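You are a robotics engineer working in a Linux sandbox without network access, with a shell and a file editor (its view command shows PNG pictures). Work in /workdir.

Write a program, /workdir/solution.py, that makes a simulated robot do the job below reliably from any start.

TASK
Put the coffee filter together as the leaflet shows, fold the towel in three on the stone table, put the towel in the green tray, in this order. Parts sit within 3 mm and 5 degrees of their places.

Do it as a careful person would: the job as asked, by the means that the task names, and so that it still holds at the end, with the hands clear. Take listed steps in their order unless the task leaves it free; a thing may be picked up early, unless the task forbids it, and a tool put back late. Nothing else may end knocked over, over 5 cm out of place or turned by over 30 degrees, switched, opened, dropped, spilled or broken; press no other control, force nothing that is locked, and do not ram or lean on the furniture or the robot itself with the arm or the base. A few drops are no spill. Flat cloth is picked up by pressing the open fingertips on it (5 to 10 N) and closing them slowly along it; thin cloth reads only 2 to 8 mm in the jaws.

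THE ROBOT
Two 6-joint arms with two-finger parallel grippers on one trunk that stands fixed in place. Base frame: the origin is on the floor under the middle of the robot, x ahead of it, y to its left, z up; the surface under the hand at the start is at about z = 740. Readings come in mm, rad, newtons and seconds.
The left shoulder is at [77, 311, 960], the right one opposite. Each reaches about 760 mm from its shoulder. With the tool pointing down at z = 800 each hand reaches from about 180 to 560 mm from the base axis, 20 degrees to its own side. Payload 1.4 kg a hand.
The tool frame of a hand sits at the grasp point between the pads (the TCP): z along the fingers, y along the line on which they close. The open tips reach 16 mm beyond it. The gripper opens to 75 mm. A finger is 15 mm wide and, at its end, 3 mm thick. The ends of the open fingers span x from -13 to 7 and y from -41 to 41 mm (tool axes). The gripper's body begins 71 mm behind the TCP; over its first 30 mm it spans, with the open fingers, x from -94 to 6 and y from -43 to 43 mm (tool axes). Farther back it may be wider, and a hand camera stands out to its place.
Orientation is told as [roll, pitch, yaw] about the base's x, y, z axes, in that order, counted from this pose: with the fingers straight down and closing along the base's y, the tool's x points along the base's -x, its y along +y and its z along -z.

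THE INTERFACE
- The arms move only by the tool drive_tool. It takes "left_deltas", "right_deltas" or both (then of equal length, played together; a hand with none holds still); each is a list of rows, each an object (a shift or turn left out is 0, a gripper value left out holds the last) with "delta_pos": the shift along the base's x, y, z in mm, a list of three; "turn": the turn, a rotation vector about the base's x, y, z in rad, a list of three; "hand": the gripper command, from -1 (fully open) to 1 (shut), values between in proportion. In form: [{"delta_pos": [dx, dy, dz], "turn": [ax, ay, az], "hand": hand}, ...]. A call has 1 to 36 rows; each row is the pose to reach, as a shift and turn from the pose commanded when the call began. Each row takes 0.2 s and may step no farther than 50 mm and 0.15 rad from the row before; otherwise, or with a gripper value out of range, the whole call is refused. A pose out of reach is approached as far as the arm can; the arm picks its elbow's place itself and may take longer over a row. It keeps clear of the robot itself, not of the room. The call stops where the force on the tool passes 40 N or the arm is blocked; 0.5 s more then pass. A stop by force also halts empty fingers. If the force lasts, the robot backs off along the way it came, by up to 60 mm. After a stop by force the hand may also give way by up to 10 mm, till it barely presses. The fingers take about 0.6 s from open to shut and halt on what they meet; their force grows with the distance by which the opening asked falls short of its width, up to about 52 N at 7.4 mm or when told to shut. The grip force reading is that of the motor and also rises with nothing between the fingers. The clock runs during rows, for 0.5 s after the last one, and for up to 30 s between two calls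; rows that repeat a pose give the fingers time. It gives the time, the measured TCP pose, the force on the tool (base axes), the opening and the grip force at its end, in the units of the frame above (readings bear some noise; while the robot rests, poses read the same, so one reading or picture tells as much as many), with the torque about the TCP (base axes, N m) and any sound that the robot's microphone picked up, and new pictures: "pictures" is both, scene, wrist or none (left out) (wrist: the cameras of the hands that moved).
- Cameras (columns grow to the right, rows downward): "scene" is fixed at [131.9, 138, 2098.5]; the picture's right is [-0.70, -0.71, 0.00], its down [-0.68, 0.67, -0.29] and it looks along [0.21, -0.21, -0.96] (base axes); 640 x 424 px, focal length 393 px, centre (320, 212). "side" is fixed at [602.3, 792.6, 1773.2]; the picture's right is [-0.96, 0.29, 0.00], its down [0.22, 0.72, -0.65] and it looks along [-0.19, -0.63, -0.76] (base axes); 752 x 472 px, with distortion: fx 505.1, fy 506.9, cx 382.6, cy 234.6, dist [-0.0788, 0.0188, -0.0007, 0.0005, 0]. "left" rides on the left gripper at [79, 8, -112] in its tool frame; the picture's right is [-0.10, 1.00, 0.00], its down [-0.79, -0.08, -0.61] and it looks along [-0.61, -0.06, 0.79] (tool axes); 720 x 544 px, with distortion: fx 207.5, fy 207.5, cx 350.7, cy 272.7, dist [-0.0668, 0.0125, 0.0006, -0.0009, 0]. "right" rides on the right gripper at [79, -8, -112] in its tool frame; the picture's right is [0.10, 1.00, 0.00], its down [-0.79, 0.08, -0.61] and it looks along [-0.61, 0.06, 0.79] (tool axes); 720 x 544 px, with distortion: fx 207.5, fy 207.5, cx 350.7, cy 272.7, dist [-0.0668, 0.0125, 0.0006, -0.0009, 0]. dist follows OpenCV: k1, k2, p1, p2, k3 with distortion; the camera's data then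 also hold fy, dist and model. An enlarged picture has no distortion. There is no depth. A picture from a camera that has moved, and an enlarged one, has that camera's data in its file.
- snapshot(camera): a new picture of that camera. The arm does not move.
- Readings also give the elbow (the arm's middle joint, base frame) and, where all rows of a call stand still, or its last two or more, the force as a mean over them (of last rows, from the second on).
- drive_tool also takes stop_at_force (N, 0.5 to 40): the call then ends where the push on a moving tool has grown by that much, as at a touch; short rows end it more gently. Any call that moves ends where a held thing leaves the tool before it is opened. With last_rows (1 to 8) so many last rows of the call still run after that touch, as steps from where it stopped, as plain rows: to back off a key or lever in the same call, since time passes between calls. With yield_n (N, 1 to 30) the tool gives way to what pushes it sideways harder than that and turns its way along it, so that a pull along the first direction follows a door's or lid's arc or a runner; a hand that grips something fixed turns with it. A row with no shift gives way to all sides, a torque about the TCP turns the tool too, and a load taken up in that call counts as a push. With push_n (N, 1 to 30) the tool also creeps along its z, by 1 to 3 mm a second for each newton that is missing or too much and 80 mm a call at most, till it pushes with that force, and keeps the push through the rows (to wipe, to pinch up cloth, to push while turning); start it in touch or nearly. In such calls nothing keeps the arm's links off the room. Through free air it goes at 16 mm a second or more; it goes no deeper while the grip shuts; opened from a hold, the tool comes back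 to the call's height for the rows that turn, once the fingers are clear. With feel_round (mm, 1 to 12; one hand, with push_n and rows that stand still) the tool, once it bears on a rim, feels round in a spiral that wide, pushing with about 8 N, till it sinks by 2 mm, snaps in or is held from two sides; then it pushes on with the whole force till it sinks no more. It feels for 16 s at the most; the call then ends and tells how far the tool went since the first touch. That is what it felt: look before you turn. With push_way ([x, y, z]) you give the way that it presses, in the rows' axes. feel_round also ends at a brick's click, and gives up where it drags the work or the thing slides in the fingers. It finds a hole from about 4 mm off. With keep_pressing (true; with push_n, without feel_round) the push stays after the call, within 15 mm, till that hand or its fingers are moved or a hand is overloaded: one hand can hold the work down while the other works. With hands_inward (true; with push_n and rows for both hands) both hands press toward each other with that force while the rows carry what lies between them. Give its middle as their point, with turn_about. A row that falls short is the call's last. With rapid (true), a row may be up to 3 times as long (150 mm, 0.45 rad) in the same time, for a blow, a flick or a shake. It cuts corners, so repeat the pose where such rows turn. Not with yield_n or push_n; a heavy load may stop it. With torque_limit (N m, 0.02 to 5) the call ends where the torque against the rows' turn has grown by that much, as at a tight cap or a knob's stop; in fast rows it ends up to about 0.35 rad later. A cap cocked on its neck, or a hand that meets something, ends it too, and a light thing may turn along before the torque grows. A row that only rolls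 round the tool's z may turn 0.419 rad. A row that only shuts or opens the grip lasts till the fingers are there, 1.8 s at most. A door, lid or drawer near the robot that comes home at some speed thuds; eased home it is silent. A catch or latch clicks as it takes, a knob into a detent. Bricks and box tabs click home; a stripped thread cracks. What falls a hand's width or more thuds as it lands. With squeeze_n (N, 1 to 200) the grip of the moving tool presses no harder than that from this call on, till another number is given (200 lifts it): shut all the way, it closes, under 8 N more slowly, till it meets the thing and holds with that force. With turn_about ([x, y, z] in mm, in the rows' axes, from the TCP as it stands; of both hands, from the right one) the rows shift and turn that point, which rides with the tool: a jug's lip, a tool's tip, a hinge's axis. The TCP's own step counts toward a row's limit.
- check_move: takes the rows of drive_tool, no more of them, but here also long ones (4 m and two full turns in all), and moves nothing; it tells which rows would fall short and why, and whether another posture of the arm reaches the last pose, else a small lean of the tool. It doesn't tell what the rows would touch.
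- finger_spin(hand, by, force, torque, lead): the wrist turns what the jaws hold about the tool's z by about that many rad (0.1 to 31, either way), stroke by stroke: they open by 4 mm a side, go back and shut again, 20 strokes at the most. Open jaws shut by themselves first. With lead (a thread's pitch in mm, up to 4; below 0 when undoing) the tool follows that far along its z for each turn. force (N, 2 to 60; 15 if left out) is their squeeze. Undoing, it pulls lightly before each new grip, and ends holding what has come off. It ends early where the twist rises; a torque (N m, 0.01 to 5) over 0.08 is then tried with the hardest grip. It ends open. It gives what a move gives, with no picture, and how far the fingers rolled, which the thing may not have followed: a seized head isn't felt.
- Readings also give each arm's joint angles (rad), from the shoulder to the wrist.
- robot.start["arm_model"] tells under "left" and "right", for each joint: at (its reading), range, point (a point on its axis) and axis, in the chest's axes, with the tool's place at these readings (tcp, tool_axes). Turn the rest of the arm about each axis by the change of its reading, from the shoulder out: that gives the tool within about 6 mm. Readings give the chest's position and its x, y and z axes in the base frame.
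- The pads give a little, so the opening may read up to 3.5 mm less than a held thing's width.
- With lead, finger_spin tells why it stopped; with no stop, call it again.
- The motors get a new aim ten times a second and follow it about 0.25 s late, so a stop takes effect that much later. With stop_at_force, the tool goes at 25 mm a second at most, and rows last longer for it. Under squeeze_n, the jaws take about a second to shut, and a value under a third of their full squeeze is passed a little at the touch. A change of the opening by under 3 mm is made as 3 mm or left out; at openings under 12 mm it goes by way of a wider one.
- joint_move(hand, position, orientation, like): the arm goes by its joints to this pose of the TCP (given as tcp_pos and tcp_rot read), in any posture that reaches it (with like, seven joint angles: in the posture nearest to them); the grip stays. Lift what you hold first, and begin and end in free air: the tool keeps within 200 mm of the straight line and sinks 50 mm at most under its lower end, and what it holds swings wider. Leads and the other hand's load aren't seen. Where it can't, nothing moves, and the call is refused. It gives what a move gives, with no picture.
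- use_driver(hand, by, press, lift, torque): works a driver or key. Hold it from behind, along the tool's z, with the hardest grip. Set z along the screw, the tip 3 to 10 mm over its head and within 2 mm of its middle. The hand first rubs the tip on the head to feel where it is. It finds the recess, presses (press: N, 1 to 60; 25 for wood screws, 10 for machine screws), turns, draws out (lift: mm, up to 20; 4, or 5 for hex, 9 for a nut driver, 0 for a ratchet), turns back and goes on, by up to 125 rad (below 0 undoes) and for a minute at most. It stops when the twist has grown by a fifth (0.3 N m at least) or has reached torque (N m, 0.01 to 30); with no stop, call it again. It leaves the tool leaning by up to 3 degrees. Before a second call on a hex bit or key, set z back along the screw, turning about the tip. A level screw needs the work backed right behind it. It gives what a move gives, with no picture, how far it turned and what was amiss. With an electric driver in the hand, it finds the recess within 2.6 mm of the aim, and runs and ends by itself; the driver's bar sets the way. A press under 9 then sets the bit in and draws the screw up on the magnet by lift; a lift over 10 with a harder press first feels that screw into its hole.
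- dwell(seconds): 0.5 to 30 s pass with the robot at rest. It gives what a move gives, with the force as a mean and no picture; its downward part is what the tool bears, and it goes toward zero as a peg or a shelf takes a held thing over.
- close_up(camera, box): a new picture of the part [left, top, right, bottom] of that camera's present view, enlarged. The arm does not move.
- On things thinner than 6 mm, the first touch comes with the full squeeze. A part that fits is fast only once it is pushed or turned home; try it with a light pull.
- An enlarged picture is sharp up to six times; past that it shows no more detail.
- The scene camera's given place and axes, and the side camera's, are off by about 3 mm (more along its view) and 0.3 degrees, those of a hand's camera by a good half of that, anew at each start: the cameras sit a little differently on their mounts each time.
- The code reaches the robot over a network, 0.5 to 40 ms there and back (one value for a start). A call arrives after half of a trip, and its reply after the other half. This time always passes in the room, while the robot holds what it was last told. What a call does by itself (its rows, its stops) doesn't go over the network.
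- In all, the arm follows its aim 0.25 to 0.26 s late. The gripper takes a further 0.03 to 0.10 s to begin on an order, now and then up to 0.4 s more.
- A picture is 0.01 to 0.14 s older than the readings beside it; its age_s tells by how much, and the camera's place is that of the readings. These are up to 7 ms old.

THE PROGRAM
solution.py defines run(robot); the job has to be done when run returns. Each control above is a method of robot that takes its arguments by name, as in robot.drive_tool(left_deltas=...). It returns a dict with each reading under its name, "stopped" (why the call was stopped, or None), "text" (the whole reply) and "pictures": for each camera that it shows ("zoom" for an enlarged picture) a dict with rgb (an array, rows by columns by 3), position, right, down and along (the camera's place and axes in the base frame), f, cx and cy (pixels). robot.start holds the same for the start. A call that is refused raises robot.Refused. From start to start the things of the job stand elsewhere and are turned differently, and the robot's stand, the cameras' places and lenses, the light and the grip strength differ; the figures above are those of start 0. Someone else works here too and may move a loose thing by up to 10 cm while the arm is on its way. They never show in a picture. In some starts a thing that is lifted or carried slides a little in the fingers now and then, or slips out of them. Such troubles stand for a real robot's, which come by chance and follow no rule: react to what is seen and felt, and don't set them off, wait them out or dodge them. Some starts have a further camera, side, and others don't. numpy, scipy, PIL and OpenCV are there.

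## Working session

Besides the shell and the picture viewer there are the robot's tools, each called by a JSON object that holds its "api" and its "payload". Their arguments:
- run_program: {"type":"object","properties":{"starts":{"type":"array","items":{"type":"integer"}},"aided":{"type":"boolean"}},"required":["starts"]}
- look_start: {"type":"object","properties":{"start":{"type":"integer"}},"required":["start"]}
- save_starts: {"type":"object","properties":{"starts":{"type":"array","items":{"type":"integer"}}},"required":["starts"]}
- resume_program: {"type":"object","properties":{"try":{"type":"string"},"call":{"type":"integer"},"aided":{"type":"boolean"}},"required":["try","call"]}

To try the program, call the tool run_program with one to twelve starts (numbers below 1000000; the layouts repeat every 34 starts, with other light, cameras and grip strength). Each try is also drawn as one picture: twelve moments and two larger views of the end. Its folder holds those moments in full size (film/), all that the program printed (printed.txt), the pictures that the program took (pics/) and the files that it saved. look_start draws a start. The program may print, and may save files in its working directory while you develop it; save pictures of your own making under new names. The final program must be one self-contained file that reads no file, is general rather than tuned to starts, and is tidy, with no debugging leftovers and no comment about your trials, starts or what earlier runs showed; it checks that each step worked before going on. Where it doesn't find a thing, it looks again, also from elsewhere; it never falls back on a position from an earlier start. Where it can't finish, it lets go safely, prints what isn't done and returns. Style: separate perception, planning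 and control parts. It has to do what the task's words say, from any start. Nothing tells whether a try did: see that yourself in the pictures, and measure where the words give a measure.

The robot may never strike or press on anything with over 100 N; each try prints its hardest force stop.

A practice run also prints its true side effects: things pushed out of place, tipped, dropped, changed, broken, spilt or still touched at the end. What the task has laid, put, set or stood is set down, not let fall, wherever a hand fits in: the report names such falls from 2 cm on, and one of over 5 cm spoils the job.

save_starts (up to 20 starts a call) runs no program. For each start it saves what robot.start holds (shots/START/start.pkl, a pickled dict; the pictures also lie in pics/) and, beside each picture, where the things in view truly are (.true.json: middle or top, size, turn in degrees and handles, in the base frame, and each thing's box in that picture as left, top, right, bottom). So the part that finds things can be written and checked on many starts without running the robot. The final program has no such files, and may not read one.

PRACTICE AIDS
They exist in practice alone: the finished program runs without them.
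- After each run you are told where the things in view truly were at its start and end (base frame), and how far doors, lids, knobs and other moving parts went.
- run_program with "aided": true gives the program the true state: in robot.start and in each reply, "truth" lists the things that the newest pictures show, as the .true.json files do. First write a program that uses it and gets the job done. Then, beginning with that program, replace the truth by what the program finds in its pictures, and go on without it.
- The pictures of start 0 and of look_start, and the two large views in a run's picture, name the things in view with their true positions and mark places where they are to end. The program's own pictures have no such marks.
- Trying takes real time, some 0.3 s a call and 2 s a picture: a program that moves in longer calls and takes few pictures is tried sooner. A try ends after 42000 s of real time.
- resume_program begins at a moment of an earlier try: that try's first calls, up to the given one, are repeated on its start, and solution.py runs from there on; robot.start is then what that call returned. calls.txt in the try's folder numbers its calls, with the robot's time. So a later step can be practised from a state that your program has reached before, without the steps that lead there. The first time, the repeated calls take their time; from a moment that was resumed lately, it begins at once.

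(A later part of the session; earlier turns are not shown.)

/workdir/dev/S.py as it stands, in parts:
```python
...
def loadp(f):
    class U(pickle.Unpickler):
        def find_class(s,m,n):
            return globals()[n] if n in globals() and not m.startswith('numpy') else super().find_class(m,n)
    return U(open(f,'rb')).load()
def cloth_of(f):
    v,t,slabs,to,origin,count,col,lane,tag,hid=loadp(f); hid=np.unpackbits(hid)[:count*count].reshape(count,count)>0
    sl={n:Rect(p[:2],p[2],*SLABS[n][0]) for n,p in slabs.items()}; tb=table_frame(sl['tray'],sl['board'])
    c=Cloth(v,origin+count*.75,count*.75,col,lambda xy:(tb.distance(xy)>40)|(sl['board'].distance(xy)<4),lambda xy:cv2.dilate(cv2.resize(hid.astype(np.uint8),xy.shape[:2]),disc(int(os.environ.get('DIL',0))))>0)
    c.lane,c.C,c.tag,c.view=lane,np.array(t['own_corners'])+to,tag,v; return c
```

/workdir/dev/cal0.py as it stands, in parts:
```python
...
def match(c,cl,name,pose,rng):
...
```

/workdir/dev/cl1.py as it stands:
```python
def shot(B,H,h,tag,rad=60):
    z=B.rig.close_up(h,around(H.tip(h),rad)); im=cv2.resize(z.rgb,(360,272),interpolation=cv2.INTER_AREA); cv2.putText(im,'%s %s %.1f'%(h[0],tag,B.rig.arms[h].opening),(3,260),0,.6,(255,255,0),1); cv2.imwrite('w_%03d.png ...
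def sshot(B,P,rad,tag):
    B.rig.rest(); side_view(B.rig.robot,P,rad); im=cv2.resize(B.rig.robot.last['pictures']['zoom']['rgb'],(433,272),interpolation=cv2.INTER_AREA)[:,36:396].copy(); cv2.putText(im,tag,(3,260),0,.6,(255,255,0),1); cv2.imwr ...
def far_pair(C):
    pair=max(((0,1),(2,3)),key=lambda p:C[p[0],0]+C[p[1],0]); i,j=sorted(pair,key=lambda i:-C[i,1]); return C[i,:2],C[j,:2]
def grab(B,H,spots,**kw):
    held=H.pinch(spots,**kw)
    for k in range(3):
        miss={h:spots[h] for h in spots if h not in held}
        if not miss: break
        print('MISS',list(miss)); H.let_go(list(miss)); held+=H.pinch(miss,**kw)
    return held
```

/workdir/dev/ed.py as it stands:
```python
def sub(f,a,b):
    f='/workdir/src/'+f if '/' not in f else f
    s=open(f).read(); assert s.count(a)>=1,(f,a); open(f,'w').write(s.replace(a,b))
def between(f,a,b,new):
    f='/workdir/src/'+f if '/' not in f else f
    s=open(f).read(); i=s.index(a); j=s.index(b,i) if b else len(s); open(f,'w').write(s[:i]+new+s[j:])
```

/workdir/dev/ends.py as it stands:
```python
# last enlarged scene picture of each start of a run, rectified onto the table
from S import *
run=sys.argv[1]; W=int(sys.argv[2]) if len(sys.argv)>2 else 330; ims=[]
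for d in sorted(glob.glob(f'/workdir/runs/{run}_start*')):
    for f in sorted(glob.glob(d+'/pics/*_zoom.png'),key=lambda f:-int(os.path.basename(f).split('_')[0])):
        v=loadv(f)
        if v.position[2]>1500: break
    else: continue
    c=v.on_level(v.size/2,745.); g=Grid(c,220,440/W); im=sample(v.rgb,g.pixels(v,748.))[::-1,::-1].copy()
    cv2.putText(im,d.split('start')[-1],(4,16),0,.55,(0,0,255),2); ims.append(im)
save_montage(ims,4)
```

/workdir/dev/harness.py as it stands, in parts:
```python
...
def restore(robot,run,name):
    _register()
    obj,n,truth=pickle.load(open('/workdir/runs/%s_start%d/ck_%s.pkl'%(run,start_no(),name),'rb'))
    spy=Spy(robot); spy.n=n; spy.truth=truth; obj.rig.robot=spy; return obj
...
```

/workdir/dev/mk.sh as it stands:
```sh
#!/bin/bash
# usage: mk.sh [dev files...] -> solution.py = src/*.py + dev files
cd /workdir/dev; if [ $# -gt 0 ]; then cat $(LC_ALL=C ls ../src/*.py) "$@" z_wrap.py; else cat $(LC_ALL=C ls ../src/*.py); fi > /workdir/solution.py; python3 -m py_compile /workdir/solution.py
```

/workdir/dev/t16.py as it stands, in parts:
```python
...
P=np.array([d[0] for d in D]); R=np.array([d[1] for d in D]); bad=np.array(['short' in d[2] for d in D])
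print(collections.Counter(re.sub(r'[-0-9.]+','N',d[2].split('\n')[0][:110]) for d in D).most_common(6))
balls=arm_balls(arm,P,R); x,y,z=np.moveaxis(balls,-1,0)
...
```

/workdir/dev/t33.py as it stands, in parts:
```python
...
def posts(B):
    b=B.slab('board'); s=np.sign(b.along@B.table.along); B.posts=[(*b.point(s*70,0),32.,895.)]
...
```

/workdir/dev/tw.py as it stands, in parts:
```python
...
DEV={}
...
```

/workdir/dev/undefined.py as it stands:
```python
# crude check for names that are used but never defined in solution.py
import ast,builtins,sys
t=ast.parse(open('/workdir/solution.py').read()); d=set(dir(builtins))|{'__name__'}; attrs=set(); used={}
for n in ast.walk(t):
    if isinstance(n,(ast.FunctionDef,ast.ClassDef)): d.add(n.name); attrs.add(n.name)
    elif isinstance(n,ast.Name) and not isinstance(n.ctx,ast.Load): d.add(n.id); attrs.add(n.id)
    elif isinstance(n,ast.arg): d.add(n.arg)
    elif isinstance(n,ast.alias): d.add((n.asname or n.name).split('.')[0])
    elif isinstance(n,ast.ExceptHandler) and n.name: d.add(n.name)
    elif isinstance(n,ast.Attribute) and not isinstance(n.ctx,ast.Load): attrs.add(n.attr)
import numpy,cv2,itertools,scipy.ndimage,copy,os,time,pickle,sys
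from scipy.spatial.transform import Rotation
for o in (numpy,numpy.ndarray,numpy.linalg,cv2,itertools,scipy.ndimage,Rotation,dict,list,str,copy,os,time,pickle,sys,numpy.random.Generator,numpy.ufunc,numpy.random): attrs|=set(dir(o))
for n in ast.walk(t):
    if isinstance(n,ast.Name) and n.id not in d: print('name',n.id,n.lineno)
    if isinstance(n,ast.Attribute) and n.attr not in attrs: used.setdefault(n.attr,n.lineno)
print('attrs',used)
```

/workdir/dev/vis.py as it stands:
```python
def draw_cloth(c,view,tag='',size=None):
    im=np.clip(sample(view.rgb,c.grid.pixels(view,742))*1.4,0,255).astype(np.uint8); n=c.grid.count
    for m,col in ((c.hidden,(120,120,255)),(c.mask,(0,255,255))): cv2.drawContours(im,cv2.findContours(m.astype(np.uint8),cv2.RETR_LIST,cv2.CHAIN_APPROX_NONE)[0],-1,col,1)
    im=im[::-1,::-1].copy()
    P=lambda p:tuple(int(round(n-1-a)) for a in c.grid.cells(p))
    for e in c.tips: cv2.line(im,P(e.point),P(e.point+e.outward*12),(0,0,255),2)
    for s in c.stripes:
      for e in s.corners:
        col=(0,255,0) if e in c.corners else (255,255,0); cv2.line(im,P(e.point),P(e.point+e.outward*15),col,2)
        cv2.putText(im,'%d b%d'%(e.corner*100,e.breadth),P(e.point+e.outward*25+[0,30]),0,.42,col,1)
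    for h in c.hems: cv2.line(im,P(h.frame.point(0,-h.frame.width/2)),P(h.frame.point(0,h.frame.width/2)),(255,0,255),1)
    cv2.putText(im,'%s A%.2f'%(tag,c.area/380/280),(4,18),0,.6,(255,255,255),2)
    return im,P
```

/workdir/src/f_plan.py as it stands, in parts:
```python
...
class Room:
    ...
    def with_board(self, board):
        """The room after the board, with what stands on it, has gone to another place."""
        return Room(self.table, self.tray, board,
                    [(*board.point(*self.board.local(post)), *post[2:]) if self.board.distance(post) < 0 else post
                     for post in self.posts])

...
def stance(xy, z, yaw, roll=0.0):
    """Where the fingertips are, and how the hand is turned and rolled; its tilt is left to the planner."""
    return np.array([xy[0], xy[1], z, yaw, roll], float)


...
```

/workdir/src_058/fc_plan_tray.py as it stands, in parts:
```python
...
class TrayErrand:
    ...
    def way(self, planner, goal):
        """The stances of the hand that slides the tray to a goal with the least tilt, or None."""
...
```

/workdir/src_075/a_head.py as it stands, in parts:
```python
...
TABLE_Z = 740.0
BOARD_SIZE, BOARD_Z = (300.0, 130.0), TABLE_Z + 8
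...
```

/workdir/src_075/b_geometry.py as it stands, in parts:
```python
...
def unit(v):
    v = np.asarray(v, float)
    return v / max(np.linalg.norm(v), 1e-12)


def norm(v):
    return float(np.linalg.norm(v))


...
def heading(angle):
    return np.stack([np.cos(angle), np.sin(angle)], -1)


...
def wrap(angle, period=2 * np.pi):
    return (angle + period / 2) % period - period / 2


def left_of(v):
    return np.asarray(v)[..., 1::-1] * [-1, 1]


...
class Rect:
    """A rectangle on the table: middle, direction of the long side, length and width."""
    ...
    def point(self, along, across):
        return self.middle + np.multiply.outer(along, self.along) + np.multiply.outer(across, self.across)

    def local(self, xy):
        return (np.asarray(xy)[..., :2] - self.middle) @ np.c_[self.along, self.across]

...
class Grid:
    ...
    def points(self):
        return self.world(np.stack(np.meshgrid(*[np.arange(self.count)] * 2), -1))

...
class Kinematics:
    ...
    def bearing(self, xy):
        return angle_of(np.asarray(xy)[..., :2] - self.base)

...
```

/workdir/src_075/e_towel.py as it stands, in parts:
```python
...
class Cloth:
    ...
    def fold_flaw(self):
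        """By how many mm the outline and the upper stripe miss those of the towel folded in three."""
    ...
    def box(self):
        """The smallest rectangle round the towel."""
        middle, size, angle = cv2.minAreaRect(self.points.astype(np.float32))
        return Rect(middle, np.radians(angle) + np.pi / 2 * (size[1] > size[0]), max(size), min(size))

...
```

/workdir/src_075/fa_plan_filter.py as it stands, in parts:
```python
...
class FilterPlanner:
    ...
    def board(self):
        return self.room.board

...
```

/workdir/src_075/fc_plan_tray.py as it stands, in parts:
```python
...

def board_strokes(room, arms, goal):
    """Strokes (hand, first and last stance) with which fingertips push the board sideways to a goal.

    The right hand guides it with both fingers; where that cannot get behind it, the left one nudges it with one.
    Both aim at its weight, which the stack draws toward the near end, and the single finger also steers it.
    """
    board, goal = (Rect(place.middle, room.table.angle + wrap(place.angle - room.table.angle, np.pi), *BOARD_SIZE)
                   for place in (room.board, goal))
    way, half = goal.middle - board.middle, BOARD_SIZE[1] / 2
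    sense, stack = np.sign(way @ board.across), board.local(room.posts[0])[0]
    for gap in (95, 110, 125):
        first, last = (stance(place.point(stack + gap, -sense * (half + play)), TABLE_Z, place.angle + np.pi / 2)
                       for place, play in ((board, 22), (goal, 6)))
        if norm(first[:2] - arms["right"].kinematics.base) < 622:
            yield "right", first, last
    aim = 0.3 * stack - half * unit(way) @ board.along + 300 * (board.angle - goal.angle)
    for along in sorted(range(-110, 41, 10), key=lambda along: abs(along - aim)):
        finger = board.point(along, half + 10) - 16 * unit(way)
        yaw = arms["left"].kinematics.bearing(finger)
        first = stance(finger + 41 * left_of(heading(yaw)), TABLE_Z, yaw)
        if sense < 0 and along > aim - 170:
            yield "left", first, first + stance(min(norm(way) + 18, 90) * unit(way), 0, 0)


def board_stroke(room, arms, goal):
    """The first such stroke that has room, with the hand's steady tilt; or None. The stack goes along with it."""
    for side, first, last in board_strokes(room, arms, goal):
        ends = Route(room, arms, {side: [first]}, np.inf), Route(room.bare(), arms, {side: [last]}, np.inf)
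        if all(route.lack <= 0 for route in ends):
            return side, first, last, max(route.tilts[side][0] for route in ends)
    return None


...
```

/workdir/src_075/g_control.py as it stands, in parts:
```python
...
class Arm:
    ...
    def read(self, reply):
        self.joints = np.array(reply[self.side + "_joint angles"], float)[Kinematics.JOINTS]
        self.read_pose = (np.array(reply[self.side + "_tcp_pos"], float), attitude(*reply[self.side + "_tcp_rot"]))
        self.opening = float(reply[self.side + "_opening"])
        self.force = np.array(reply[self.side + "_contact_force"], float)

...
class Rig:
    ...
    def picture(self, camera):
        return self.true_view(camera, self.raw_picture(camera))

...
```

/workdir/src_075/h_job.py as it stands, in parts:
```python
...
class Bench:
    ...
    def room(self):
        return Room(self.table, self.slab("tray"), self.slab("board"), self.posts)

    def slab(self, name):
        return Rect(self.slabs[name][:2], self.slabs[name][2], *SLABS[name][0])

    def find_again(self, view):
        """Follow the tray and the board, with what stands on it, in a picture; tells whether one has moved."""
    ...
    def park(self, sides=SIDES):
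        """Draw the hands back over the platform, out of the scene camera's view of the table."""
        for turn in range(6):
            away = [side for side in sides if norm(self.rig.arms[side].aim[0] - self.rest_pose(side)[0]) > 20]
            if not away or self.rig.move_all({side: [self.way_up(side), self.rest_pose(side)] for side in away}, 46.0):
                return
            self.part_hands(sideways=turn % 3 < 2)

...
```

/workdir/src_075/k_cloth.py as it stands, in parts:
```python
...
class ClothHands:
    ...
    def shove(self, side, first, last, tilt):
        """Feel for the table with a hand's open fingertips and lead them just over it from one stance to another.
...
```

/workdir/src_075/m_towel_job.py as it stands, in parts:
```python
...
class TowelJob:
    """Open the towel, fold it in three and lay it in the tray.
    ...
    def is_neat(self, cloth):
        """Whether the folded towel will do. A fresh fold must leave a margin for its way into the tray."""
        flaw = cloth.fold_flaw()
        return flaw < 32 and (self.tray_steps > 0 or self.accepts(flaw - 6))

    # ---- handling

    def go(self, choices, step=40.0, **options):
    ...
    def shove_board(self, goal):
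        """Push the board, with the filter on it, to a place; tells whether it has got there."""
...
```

```bash
cd /workdir/dev; grep -n "def zigzag" -A26 ../src/fb_plan_towel.py; grep -n "def draw_in" -A34 ../src/fb_plan_towel.py; grep -n "def grip_inset" -A14 ../src/fb_plan_towel.py; grep -n "def smooth_out" -A22 ../src/k_cloth.py; cat > t128.py <<'E'
from S import *
import re
R={0:[],1:[]}
for d in sorted(glob.glob('../runs/0[5-7]*')):
    if int(d[8:11])<57 or not os.path.exists(d+'/log.txt'): continue
    L=open(d+'/log.txt').read().split('\n'); fresh=False; drawn=False
    for l in L:
        if re.match(r'WIPE #\d+ fold',l): fresh=True
        if l.startswith('DRAWN'): drawn=True
        m=re.match(r'PACKET #(\d+) t(\d+) flaw (\S+) true \[(.*?)\] hems (\d+) (\d+) (\d+) x (\d+) out (-?\d+)',l)
        if m and (fresh or drawn):
            k=int(drawn); fresh=drawn=False
            if float(m[3])>40: continue
            try: c=cloth_of(d+'/look_%03d.pkl'%int(m[1]))
            except Exception as e: continue
            b=c.box(); u=b.across*np.sign(b.across@c.lane.along); h=sorted([(c.C[0]+c.C[1])[:2]@u/2,(c.C[2]+c.C[3])[:2]@u/2])
            s=(c.points-b.middle)@b.along; t=c.points@u; bins=[abs(s-a)<25 for a in (-100,-50,0,50,100)]
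            near,far=np.mean([t[q].min() for q in bins]),np.mean([t[q].max() for q in bins])
            R[k].append((far-near,h[1]-h[0],h[0]-near,far-h[1],b.width))
for k in R:
    a=np.array(R[k]); print(['fresh','tray'][k],len(a),'width, hem-hem, bottomhem-near, far-tophem, box'); print(np.percentile(a,[10,50,90],axis=0))
E
python3 t128.py
```

```text
257:    def zigzag(self, hem, span):
258-        """The ways that fold the towel back to its near hem and forward again, a third each time."""
259-        frame = Rect(hem.frame.middle, hem.frame.angle + np.pi, 0, 0)
260-        places = (THIRD + 10, 228), (-5, 105), (35, 85), (80, 42), (THIRD - Pinch.INSET, 12)
261-        return {side: [self.hold(side, frame.point(along, sign * span / 2), TABLE_Z + height, wrap(frame.angle))
262-                       for along, height in places] for side, sign in zip(SIDES, (1, -1))}
263-
264-    def leans(self, stances):
265-        """Ways in which the hands keep their holds but lean and turn outward, to leave room between them."""
266-        for leans in itertools.product((0.45, 0.25, 0.0), (-0.45, -0.25, 0.0)):
267-            yield {side: [self.hold(side, stances[side][:2], stances[side][2], self.lane.angle + lean, -lean)]
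268-                   for side, lean in zip(SIDES, leans)}
269-
270-    def lookouts(self, side, xy):
271-        """Places from which a free hand sees the table round a point."""
272-        arm = self.arms[side]
273-        for aside, back in ((40, 0), (80, 20), (120, 50), (160, 90), (200, 130)):
274-            spot = xy + arm.sign * aside * self.lane.across - back * heading(arm.kinematics.bearing(xy))
275-            yield self.through(side, [(spot, TRAVEL_Z)])
276-
277-    def over_stand(self, side, swings):
278-        """Places over the robot's stand where a hand is swung outward by so much, or inward."""
279-        arm = self.arms[side]
280-        return (self.through(side, [(arm.kinematics.base + 135 * heading(arm.sign * swing), TABLE_Z + 280)])
281-                for swing in swings)
282-
283-    def tail_line(self, side):
338:    def draw_in(self, packet, inset, inward):
339-        """The pinches at the far corners of the folded towel, and the ways that draw it over the rim into the tray.
340-
341-        The bottom layer hangs on the fold that is held, and nothing leaves the ground by more than the rim needs.
342-        """
343-        tray = self.room.tray
344-        tray = Rect(tray.middle, packet.angle + wrap(tray.angle - packet.angle, np.pi), *TRAY_SIZE)
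345-        edges = {side: Edge(packet.point(arm.sign * (packet.length / 2 - inward), inset - packet.width / 2),
346-                            arm.sign * packet.along, layers=3) for side, arm in self.arms.items()}
347-        pinches, ways = self.side_pinches(edges, packet.angle - np.pi / 2), {}
348-        for side, pinch in pinches.items():
349-            first = pinch.xy + pinch.sweep + 8 * edges[side].outward
350-            last = tray.point(packet.local(first)[0], packet.local(edges[side].point)[1] - 4)
351-            ways[side] = [self.hold(side, first + u * (last - first), TABLE_Z + height, pinch.yaw, (1 - u) * pinch.roll)
352-                          for u, height in ((0.04, 40), (0.25, 54), (0.75, 48), (1.0, 16))]
353-        return pinches, ways
331:    def grip_inset(cloth, packet):
332-        """How far in from the far side of the folded towel the fingers cover both the lower fold and the upper hem."""
333-        stripe = max(cloth.stripes, key=lambda stripe: stripe.length)
334-        hem = packet.width / 2 + packet.local(stripe.middle)[1] - STRIPE_INSET
335-        fold = 0 if hem > 6 else max(1.2 * (packet.width - THIRD - 2), 0)
336-        return max(fold + 15, hem + 9)
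337-
338-    def draw_in(self, packet, inset, inward):
339-        """The pinches at the far corners of the folded towel, and the ways that draw it over the rim into the tray.
340-
341-        The bottom layer hangs on the fold that is held, and nothing leaves the ground by more than the rim needs.
342-        """
343-        tray = self.room.tray
344-        tray = Rect(tray.middle, packet.angle + wrap(tray.angle - packet.angle, np.pi), *TRAY_SIZE)
345-        edges = {side: Edge(packet.point(arm.sign * (packet.length / 2 - inward), inset - packet.width / 2),
95:    def smooth_out(self, floor=TABLE_Z):
96-        """Let go of the cloth's side edges and unroll them, each while the other hand holds the cloth in place."""
97-        leftward, stroke = unit((self.tip("left") - self.tip("right"))[:2]), [(4, 7), (38, 7), (45, 38)]
98-        self.wipe("left", leftward, floor, stroke + [(-8, 42), (-8, 10)])
99-        self.rig.stand({"left": [None] * 4}, push_n=4.0, push_way=[0, 0, -1], keep_pressing=True)
100-        self.wipe("right", -leftward, floor, stroke)
101-        self.let_go(SIDES, 22.0)
102-
103-    def slide(self, way, tilt):
104-        """Take the tray by its rim with the right hand and lead it along a way; tells whether it came along."""
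105-        arm, width = self.arms["right"], 20.0
106-        approach = [at_height(way[0], z) for z in (TRAVEL_Z, TRAY_RIM_Z + 12)]
107-        self.carry({"right": approach}, (45.0, 35.0), {"right": width}, tilt)
108-        self.rig.settle({"right": arm.aim}, 1.5, 2)
109-        try:
110-            if not self.carry({"right": way[:1]}, 10.0, best_tilt=tilt, stop_at_force=14.0):
111-                return False
112-            self.rig.stand({"right": [0.0] * 2}, squeeze_n=50.0)
113-            eased = {"right": [at_height(place, place[2] + 2) for place in way]}
114-            return bool(self.holding(["right"]) and self.carry(eased, 25.0, best_tilt=tilt) and self.holding(["right"]))
115-        finally:
116-            self.let_go(["right"], width)
117-
fresh 49 width, hem-hem, bottomhem-near, far-tophem, box
[[128.99 111.14  -2.86   1.99 130.7 ]
 [130.78 120.99   1.92   8.18 136.52]
 [142.17 131.61  15.48  17.86 148.45]]
tray 32 width, hem-hem, bottomhem-near, far-tophem, box
[[130.15 111.34   2.08  -0.38 135.89]
 [140.91 127.08   6.8    3.85 147.01]
 [153.26 145.79  12.97  15.29 160.15]]
```

```bash
cd /workdir/dev; cat > /tmp/p.py <<'E'
from ed import *
sub('fc_plan_tray.py','''def board_strokes(room, arms, goal):
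''','''def finger_stroke(arm, point, way):
    """A stroke in which the outer side of one finger starts from a point and goes this way."""
    yaw = arm.kinematics.bearing(point)
    jaws = left_of(heading(yaw))
    first = stance(point - 41 * np.sign(jaws @ way) * jaws, TABLE_Z, yaw)
    return arm.side, first, first + stance(way, 0, 0)


def board_strokes(room, arms, goal):
''')
sub('fc_plan_tray.py','''    way, half = goal.middle - board.middle, BOARD_SIZE[1] / 2
    sense, stack = np.sign(way @ board.across), board.local(room.posts[0])[0]
''','''    way, turn, half = goal.middle - board.middle, board.angle - goal.angle, BOARD_SIZE[1] / 2
    sense, stack = np.sign(way @ board.across), board.local(room.posts[0])[0]
    if turn > 0.3 and norm(way) < 60:
        yield finger_stroke(arms["left"], board.point(-130, -half - 26), (24 + 170 * turn) * board.across)
''')
between('fc_plan_tray.py','    aim = 0.3 * stack','def board_stroke(','''    aim = 0.3 * stack - half * unit(way) @ board.along + 300 * turn
    for along in sorted(range(-110, 41, 10), key=lambda along: abs(along - aim)):
        if sense < 0 and along > aim - 170:
            yield finger_stroke(arms["left"], board.point(along, half + 10) - 16 * unit(way),
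                                min(norm(way) + 18, 90) * unit(way))


''')
sub('m_towel_job.py','''        """Whether the folded towel will do. A fresh fold must leave a margin for its way into the tray."""
        flaw = cloth.fold_flaw()
        return flaw < 32 and''','''        """Whether the folded towel will do. A fresh fold must leave a margin for its way into the tray.

        On arrival there it is judged more strictly as long as there is ample time to fold it anew.
        """
        flaw, strict = cloth.fold_flaw(), len(self.views_in_tray) == 1 and self.rig.time < self.PATIENCE / 3
        return flaw < (26 if strict else 32) and''')
E
PYTHONPATH=.:$PYTHONPATH python3 /tmp/p.py; cat e43.py; cat > t129.py <<'E'
from S import *
B=loadp('../runs/072_start372/ck_filter.pkl'); goal=B.slab('board'); print(goal.middle,np.degrees(goal.angle))
for x,y,a in ((640,-7,-51),(626,-76,-38),(601,-117,-26),(591,-139,-23),(600,-120,-50)):
    d=goal.middle-[569,-141]; room=B.room.with_board(Rect(d+[x,y],goal.angle+np.radians(a+49),*BOARD_SIZE)); print(x,y,a,board_stroke(room,B.rig.arms,goal))
E
python3 t129.py
```

```text
def run(robot):
    B=restore(robot,'070','filter'); rig=B.rig; rig.still=False; DEV['limit']=rig.robot.t+1500
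    J=DEV['J']=TowelJob(B)
    try: J.make_room(); J.return_board()
    except (Failure,SystemError) as e: print('EXC',e)
    B.park(); print('DONE',rig.robot.t)Traceback (most recent call last):
  File "/workdir/dev/t129.py", line 2, in <module>
    B=loadp('../runs/072_start372/ck_filter.pkl'); goal=B.slab('board'); print(goal.middle,np.degrees(goal.angle))
                                                        ^^^^^^
AttributeError: 'tuple' object has no attribute 'slab'
```

```bash
cd /workdir/dev; sed -i "s/ck_filter.pkl');/ck_filter.pkl')[0];/" t129.py; python3 t129.py; sed -i "s/'070'/'072'/" e43.py; ./mk.sh harness.py cl0.py cl1.py tw.py e43.py; python3 undefined.py
```

```text
[ 572.85 -123.48] -47.564948662696665
640 -7 -51 ('left', array([667.52, 173.7 , 740.  ,  -0.27,   0.  ]), array([625.38,  94.17, 740.  ,  -0.27,   0.  ]), np.float64(0.5499999999999998))
626 -76 -38 ('left', array([669.54,  75.11, 740.  ,  -0.42,   0.  ]), array([610.2 ,   7.44, 740.  ,  -0.42,   0.  ]), np.float64(0.6999999999999997))
601 -117 -26 ('left', array([ 418.43, -155.76,  740.  ,   -0.83,    0.  ]), array([456.78, -71.87, 740.  ,  -0.83,   0.  ]), np.float64(0.3999999999999998))
591 -139 -23 ('left', array([ 408.96, -184.52,  740.  ,   -0.88,    0.  ]), array([446.13, -90.45, 740.  ,  -0.88,   0.  ]), np.float64(0.44999999999999973))
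600 -120 -50 ('left', array([652.56,  37.47, 740.  ,  -0.48,   0.  ]), array([606.66,   6.37, 740.  ,  -0.48,   0.  ]), np.float64(0.6999999999999997))
name draw_cloth 3312
attrs {'co_name': 3399, 'ModuleType': 3248, 'f_code': 3399, 'mid': 3283, 'dwell': 1928, 'drive_tool': 1984, 'format_exc': 3429, 'check_move': 2054, 'snapshot': 2073, 'extract_tb': 3358}
```

{"api": "resume_program", "payload": {"try": "072_start372", "call": 288, "aided": true}}

```text
start 372: the program ran to its end; ended at 565 s after 199 calls; force stops 0; side effects: none; picture: runs/076_start372/film.png
truly, at the start (base frame, mm): plain filter cup middle [718.0, -186.0, 775.0], turned 18.0 degrees; pierced filter chamber middle [506.0, -131.0, 782.0], turned 25.0 degrees; filter plunger middle [444.0, -28.0, 770.0], turned 42.0 degrees; filter lid middle [596.0, -161.0, 761.0], turned 41.0 degrees; towel middle [334.0, -346.0, 768.0], its own corners [[361.0, -383.0, 741.0], [281.0, -419.0, 741.0], [308.0, -426.0, 763.0], [321.0, -259.0, 791.0]], 17% lying open; stone table top [456.0, -456.0, 740.0], turned -135.0 degrees; towel tray top [141.0, -505.0, 744.0], turned -123.0 degrees; green tray middle [141.0, -505.0, 751.0], turned -123.0 degrees
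truly, at the end (base frame, mm): plain filter cup middle [510.0, -48.0, 777.0], turned 37.0 degrees; pierced filter chamber middle [510.0, -48.0, 833.0], turned 13.0 degrees; filter plunger middle [510.0, -47.0, 831.0], turned 28.0 degrees; filter lid middle [510.0, -47.0, 873.0], turned 48.0 degrees; towel middle [334.0, -346.0, 768.0], its own corners [[361.0, -383.0, 741.0], [281.0, -419.0, 741.0], [308.0, -426.0, 763.0], [321.0, -259.0, 791.0]], 17% lying open; stone table top [456.0, -456.0, 740.0], turned -135.0 degrees; towel tray top [141.0, -505.0, 744.0], turned -123.0 degrees; green tray middle [141.0, -505.0, 751.0], turned -123.0 degrees
```

```bash
cd /workdir/dev; grep -E '^(SHOVE|LANE|EXC|DONE)|stopped' ../runs/076_start372/log.txt | cut -c1-190
```

```text
LANE None
SHOVE #291-339 right [[501, -182], [582, -15]] tilt 0.45 ([573.0, -135.0], -139.0, [-99, 7], 873.0) -> ([641.0, -13.0], -143.0, [-104, 9], 873.0)
SHOVE #340-362 right [[569, -52], [582, -15]] tilt 0.45 ([641.0, -13.0], -143.0, [-104, 9], 873.0) -> ([642.0, -10.0], -143.0, [-103, 9], 873.0)
SHOVE #364-392 right [[564, -52], [582, -15]] tilt 0.45 ([642.0, -10.0], -143.0, [-103, 9], 873.0) -> ([643.0, -8.0], -142.0, [-103, 8], 873.0)
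LANE (array([ 520., -120.]), 0.7000000000000001, {'left': None, 'right': (array([ 420.2, -125.6]), array([ 454.5, -408.6]))})
SHOVE #395-428 left [[655, 175], [616, 94]] tilt 0.50 ([643.0, -8.0], -142.0, [-103, 8], 873.0) -> ([623.0, -58.0], -133.0, [-97, 1], 873.0)
SHOVE #429-459 left [[667, 87], [619, 11]] tilt 0.65 ([623.0, -58.0], -133.0, [-97, 1], 873.0) -> ([584.0, -110.0], -134.0, [-98, 2], 873.0)
SHOVE #460-486 left [[640, 27], [621, -14]] tilt 0.65 ([584.0, -110.0], -134.0, [-98, 2], 873.0) -> ([576.0, -120.0], -137.0, [-98, 1], 873.0)
DONE 564.8
```

```bash
cd /workdir/dev; cat > e46.py <<'E'
def run(robot):
    B=restore(robot,'072','filter'); rig=B.rig; rig.still=False; DEV['limit']=rig.robot.t+1500
    J=DEV['J']=TowelJob(B); home=B.slab('board'); b=Rect(home.middle,B.table.angle+wrap(home.angle-B.table.angle,np.pi),*BOARD_SIZE)
    try:
        s=finger_stroke(rig.arms['left'],b.point(-125,91),-100*b.across); J.hands.shove(*s,0.4)
        print('SHOVE back',J.shove_board(home))
    except (Failure,SystemError) as e: print('EXC',e)
    B.park(); print('DONE',rig.robot.t)
E
./mk.sh harness.py cl0.py cl1.py tw.py e46.py
```

```text
(no output)
```

{"api": "resume_program", "payload": {"try": "072_start372", "call": 288, "aided": true}}

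```text
start 372: the program ran to its end; ended at 382 s after 66 calls; force stops 0; side effects: none; picture: runs/077_start372/film.png
truly, at the start (base frame, mm): plain filter cup middle [718.0, -186.0, 775.0], turned 18.0 degrees; pierced filter chamber middle [506.0, -131.0, 782.0], turned 25.0 degrees; filter plunger middle [444.0, -28.0, 770.0], turned 42.0 degrees; filter lid middle [596.0, -161.0, 761.0], turned 41.0 degrees; towel middle [334.0, -346.0, 768.0], its own corners [[361.0, -383.0, 741.0], [281.0, -419.0, 741.0], [308.0, -426.0, 763.0], [321.0, -259.0, 791.0]], 17% lying open; stone table top [456.0, -456.0, 740.0], turned -135.0 degrees; towel tray top [141.0, -505.0, 744.0], turned -123.0 degrees; green tray middle [141.0, -505.0, 751.0], turned -123.0 degrees
truly, at the end (base frame, mm): plain filter cup middle [513.0, -63.0, 777.0], turned 50.0 degrees; pierced filter chamber middle [513.0, -63.0, 833.0], turned 25.0 degrees; filter lid middle [512.0, -62.0, 873.0], turned 61.0 degrees; towel middle [334.0, -346.0, 768.0], its own corners [[361.0, -383.0, 741.0], [281.0, -419.0, 741.0], [308.0, -426.0, 763.0], [321.0, -259.0, 791.0]], 17% lying open; stone table top [456.0, -456.0, 740.0], turned -135.0 degrees; towel tray top [141.0, -505.0, 744.0], turned -123.0 degrees; green tray middle [141.0, -505.0, 751.0], turned -123.0 degrees
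```

```bash
cd /workdir/dev; grep -E '^(SHOVE|LANE|EXC|DONE)|stopped' ../runs/077_start372/log.txt | cut -c1-190
```

```text
LANE None
SHOVE #288-321 left [[575, 66], [501, -1]] tilt 0.40 ([573.0, -135.0], -139.0, [-99, 7], 873.0) -> ([552.0, -171.0], -125.0, [-98, 10], 873.0)
SHOVE #322-353 right [[502, -231], [519, -170]] tilt 0.10 ([552.0, -171.0], -125.0, [-98, 10], 873.0) -> ([579.0, -137.0], -133.0, [-100, 9], 873.0)
SHOVE back True
DONE 381.4
```

```bash
cd /workdir/dev; cat > e46.py <<'E'
def run(robot):
    B=restore(robot,'072','filter'); rig=B.rig; rig.still=False; DEV['limit']=rig.robot.t+1500
    J=DEV['J']=TowelJob(B); home=B.slab('board')
    try:
        for k in range(2):
            B.find_again(rig.picture('scene')); h=B.slab('board'); b=Rect(h.middle,B.table.angle+wrap(h.angle-B.table.angle,np.pi),*BOARD_SIZE)
            s=finger_stroke(rig.arms['left'],b.point(-138,91),-85*b.across+25*b.along); J.hands.shove(*s,0.4)
        B.find_again(rig.picture('scene')); h=B.slab('board')
        print('SHOVE back',J.shove_board(Rect(h.middle,h.angle-.42,*BOARD_SIZE)))
    except (Failure,SystemError) as e: print('EXC',e)
    B.park(); print('DONE',rig.robot.t)
E
./mk.sh harness.py cl0.py cl1.py tw.py e46.py
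```

```text
(no output)
```

{"api": "resume_program", "payload": {"try": "072_start372", "call": 288, "aided": true}}

```text
start 372: the program ran to its end; ended at 501 s after 147 calls; force stops 0; side effects: none; picture: runs/078_start372/film.png
truly, at the start (base frame, mm): plain filter cup middle [718.0, -186.0, 775.0], turned 18.0 degrees; pierced filter chamber middle [506.0, -131.0, 782.0], turned 25.0 degrees; filter plunger middle [444.0, -28.0, 770.0], turned 42.0 degrees; filter lid middle [596.0, -161.0, 761.0], turned 41.0 degrees; towel middle [334.0, -346.0, 768.0], its own corners [[361.0, -383.0, 741.0], [281.0, -419.0, 741.0], [308.0, -426.0, 763.0], [321.0, -259.0, 791.0]], 17% lying open; stone table top [456.0, -456.0, 740.0], turned -135.0 degrees; towel tray top [141.0, -505.0, 744.0], turned -123.0 degrees; green tray middle [141.0, -505.0, 751.0], turned -123.0 degrees
truly, at the end (base frame, mm): plain filter cup middle [493.0, -143.0, 777.0], turned 48.0 degrees; pierced filter chamber middle [493.0, -143.0, 833.0], turned 24.0 degrees; filter lid middle [493.0, -142.0, 873.0], turned 59.0 degrees; towel middle [335.0, -349.0, 767.0], its own corners [[361.0, -383.0, 741.0], [281.0, -419.0, 741.0], [307.0, -426.0, 761.0], [330.0, -269.0, 759.0]], 17% lying open; stone table top [456.0, -456.0, 740.0], turned -135.0 degrees; towel tray top [141.0, -505.0, 744.0], turned -123.0 degrees; green tray middle [141.0, -505.0, 751.0], turned -123.0 degrees
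```

```bash
cd /workdir/dev; grep -E '^(SHOVE|LANE|EXC|DONE)|stopped' ../runs/078_start372/log.txt | cut -c1-190
```

```text
LANE None
SHOVE #290-317 left [[566, 75], [520, 0]] tilt 0.40 ([573.0, -135.0], -139.0, [-99, 7], 873.0) -> ([565.0, -174.0], -128.0, [-99, 10], 873.0)
SHOVE #318-348 left [[535, 27], [503, -54]] tilt 0.40 ([565.0, -174.0], -128.0, [-99, 10], 873.0) -> ([561.0, -212.0], -118.0, [-99, 9], 873.0)
SHOVE #351-384 left [[365, -245], [409, -159]] tilt 0.60 ([561.0, -212.0], -118.0, [-99, 9], 873.0) -> ([592.0, -184.0], -132.0, [-99, 8], 873.0)
SHOVE #385-407 left [[623, -24], [580, -66]] tilt 0.70 ([592.0, -184.0], -132.0, [-99, 8], 873.0) -> ([580.0, -204.0], -126.0, [-99, 9], 873.0)
SHOVE #408-434 right [[642, -128], [626, -167]] tilt 0.60 ([580.0, -204.0], -126.0, [-99, 9], 873.0) -> ([556.0, -219.0], -135.0, [-98, 9], 873.0)
SHOVE back True
DONE 501.0
```

```bash
cd /workdir; ls -la solution.py notes/ | head -30; diff -r src src_075; wc -l notes/solution_075.py
```

```text
-rw-r--r-- 1 agent agent 182608 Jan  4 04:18 solution.py

notes/:
total 332
drwxr-xr-x  2 agent agent   4096 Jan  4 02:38 .
drwxr-xr-x 24 agent agent   4096 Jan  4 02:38 ..
-rw-r--r--  1 agent agent 147822 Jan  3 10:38 solution_058.py
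-rw-r--r--  1 agent agent 168549 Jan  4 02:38 solution_075.py
diff -r src/fc_plan_tray.py src_075/fc_plan_tray.py
87,94d86
< def finger_stroke(arm, point, way):
<     """A stroke in which the outer side of one finger starts from a point and goes this way."""
<     yaw = arm.kinematics.bearing(point)
<     jaws = left_of(heading(yaw))
<     first = stance(point - 41 * np.sign(jaws @ way) * jaws, TABLE_Z, yaw)
<     return arm.side, first, first + stance(way, 0, 0)
< 
< 
103c95
<     way, turn, half = goal.middle - board.middle, board.angle - goal.angle, BOARD_SIZE[1] / 2
---
>     way, half = goal.middle - board.middle, BOARD_SIZE[1] / 2
105,106d96
<     if turn > 0.3 and norm(way) < 60:
<         yield finger_stroke(arms["left"], board.point(-130, -half - 26), (24 + 170 * turn) * board.across)
112c102
<     aim = 0.3 * stack - half * unit(way) @ board.along + 300 * turn
---
>     aim = 0.3 * stack - half * unit(way) @ board.along + 300 * (board.angle - goal.angle)
113a104,106
>         finger = board.point(along, half + 10) - 16 * unit(way)
>         yaw = arms["left"].kinematics.bearing(finger)
>         first = stance(finger + 41 * left_of(heading(yaw)), TABLE_Z, yaw)
115,116c108
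<             yield finger_stroke(arms["left"], board.point(along, half + 10) - 16 * unit(way),
<                                 min(norm(way) + 18, 90) * unit(way))
---
>             yield "left", first, first + stance(min(norm(way) + 18, 90) * unit(way), 0, 0)
diff -r src/m_towel_job.py src_075/m_towel_job.py
142,147c142,144
<         """Whether the folded towel will do. A fresh fold must leave a margin for its way into the tray.
< 
<         On arrival there it is judged more strictly as long as there is ample time to fold it anew.
<         """
<         flaw, strict = cloth.fold_flaw(), len(self.views_in_tray) == 1 and self.rig.time < self.PATIENCE / 3
<         return flaw < (26 if strict else 32) and (self.tray_steps > 0 or self.accepts(flaw - 6))
---
>         """Whether the folded towel will do. A fresh fold must leave a margin for its way into the tray."""
>         flaw = cloth.fold_flaw()
>         return flaw < 32 and (self.tray_steps > 0 or self.accepts(flaw - 6))
3228 notes/solution_075.py
```

```bash
cd /workdir; cp notes/solution_075.py solution.py; python3 -c "
import ast,importlib.util
s=open('solution.py').read(); ast.parse(s)
sp=importlib.util.spec_from_file_location('s','solution.py'); m=importlib.util.module_from_spec(sp)
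import sys; sys.modules['s']=m; sp.loader.exec_module(m); print('imports ok', callable(m.run))"
ls -d runs/075*; ls runs/075_start1013; for d in runs/075*; do for f in $d/*.py; do [ -f $f ] && cmp $f solution.py && echo same $f; done; done
echo '--- file / truth / debug use'; grep -nE "open\(|\.save\(|imwrite|imread|pickle|np\.load|truth|DEBUG|TODO|start [0-9]|trial|earlier run" solution.py
echo '--- prints'; grep -n "print(" solution.py
echo '--- imports'; grep -nE "^(import|from) " solution.py; echo '--- comments'; grep -nE "^\s*#" solution.py | head -40
```

```text
imports ok True
runs/075_start1013
runs/075_start1014
runs/075_start1015
runs/075_start1016
runs/075_start1017
runs/075_start1018
runs/075_start1019
runs/075_start1020
runs/075_start1021
runs/075_start1022
runs/075_start1023
runs/075_start1024
calls.txt
film
film.png
pics
printed.txt
solution.py
same runs/075_start1013/solution.py
same runs/075_start1014/solution.py
same runs/075_start1015/solution.py
same runs/075_start1016/solution.py
same runs/075_start1017/solution.py
same runs/075_start1018/solution.py
same runs/075_start1019/solution.py
same runs/075_start1020/solution.py
same runs/075_start1021/solution.py
same runs/075_start1022/solution.py
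same runs/075_start1023/solution.py
same runs/075_start1024/solution.py
--- file / truth / debug use
--- prints
3211:        print(f"Not done: {task}. Reason: {failure}.")
--- imports
5:import copy
6:import itertools
8:import cv2
9:import numpy as np
10:from scipy import ndimage
11:from scipy.spatial.transform import Rotation
--- comments
26:# ======================================================================== geometry
308:# ======================================================================== perception: the room
480:# ======================================================================== perception: the filter's parts
674:# ======================================================================== perception: the towel
938:# ======================================================================== planning: ways for the hands
1109:# ======================================================================== planning: the filter
1319:# ======================================================================== planning: the towel
1672:# ======================================================================== planning: the tray and the board
1801:# ======================================================================== control
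2087:# ======================================================================== the job: common steps
2219:# ======================================================================== control: cloth
2365:# ======================================================================== the job: the filter
2441:    # ---- what stands where
2577:    # ---- handling
2826:# ======================================================================== the job: the towel
2897:    # ---- looking
2969:    # ---- handling
3053:    # ---- the next step, by how the towel is held
3204:# ======================================================================== the whole job
```

```bash
cd /workdir; for d in runs/075*; do echo "== $d"; cat $d/printed.txt | head -12; done; cd dev && python3 ends.py 075 && ls -la m.png
```

```text
== runs/075_start1013
== runs/075_start1014
== runs/075_start1015
== runs/075_start1016
== runs/075_start1017
== runs/075_start1018
Not done: put the board back in its place. Reason: the hands do not get it there.
== runs/075_start1019
== runs/075_start1020
== runs/075_start1021
== runs/075_start1022
== runs/075_start1023
== runs/075_start1024
-rw-r--r-- 1 agent agent 1718982 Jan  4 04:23 m.png
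```

View /workdir/dev/m.png

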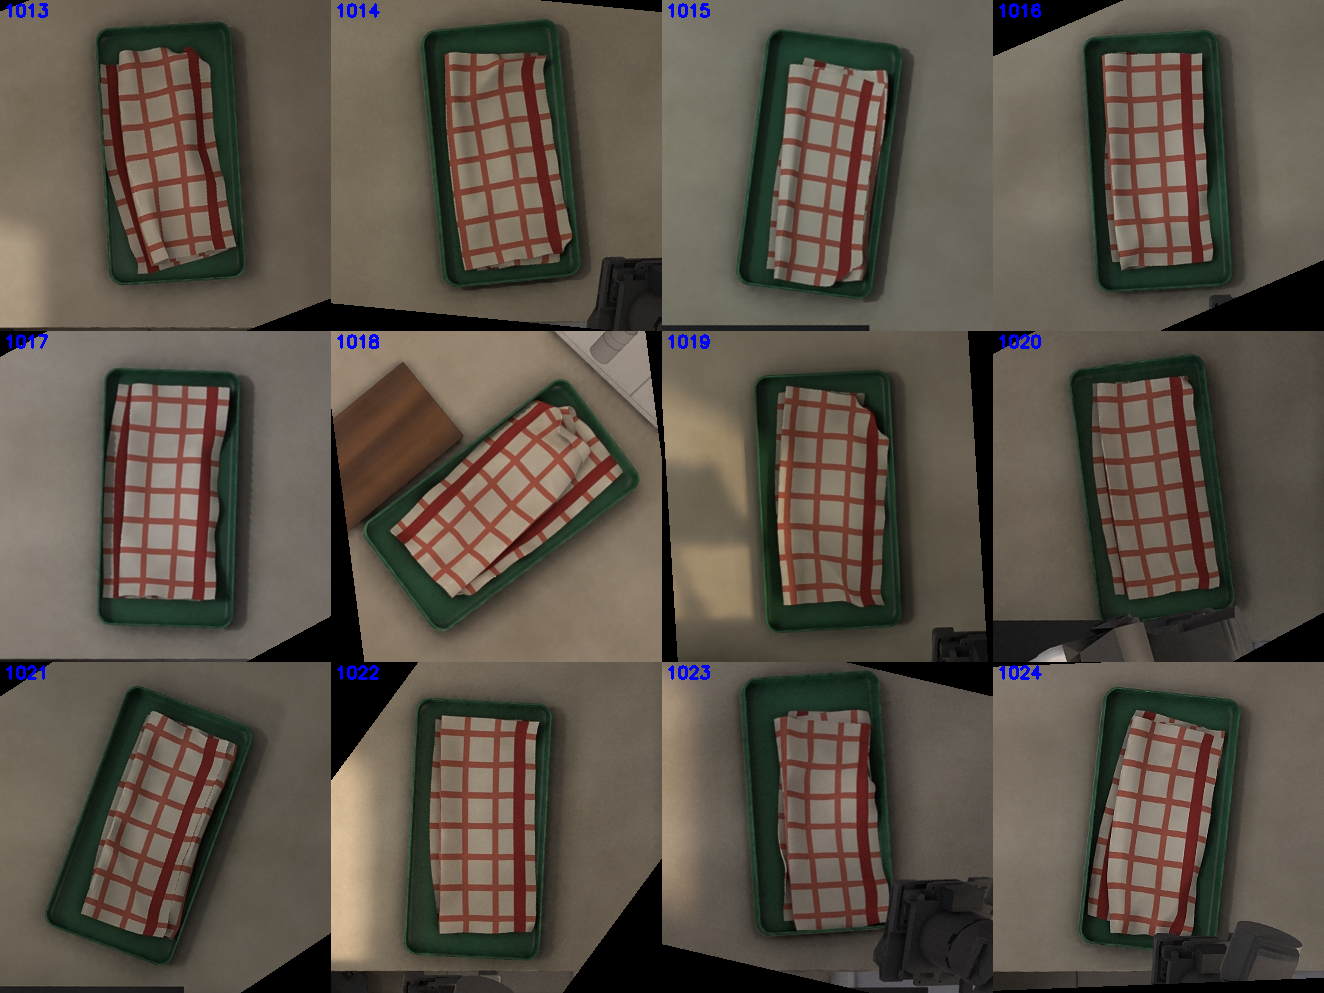

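```bash
cd /workdir; head -5 runs/075_start1013/calls.txt | cut -c1-250; for d in runs/075*; do echo "== $d  $(tail -1 $d/calls.txt | cut -c1-80)"; grep -niE "slip|left the|leaves|thud|fell|drop|lost" $d/calls.txt | cut -c1-220 | head -8; done; echo; cat runs/075*/calls.txt | sed -E 's/[-0-9.]+//g' | cut -c1-120 | sort | uniq -c | sort -rn | head -20
```

```text
1 2.3 s drive_tool
2 3.3 s dwell
3 3.3 s snapshot
4 6.0 s drive_tool
5 7.0 s dwell
== runs/075_start1013  559 813.1 s drive_tool
== runs/075_start1014  612 872.3 s drive_tool
== runs/075_start1015  404 509.8 s drive_tool
== runs/075_start1016  973 1308.7 s drive_tool
== runs/075_start1017  453 602.3 s drive_tool
== runs/075_start1018  1288 2047.7 s drive_tool
== runs/075_start1019  1145 1831.6 s drive_tool
== runs/075_start1020  601 723.5 s drive_tool
== runs/075_start1021  638 944.4 s drive_tool
== runs/075_start1022  432 603.8 s drive_tool
== runs/075_start1023  533 737.4 s drive_tool
== runs/075_start1024  989 1476.3 s drive_tool

   5057   s drive_tool
   1811   s dwell
   1078   s close_up
    341   s snapshot
    340   s check_move
```

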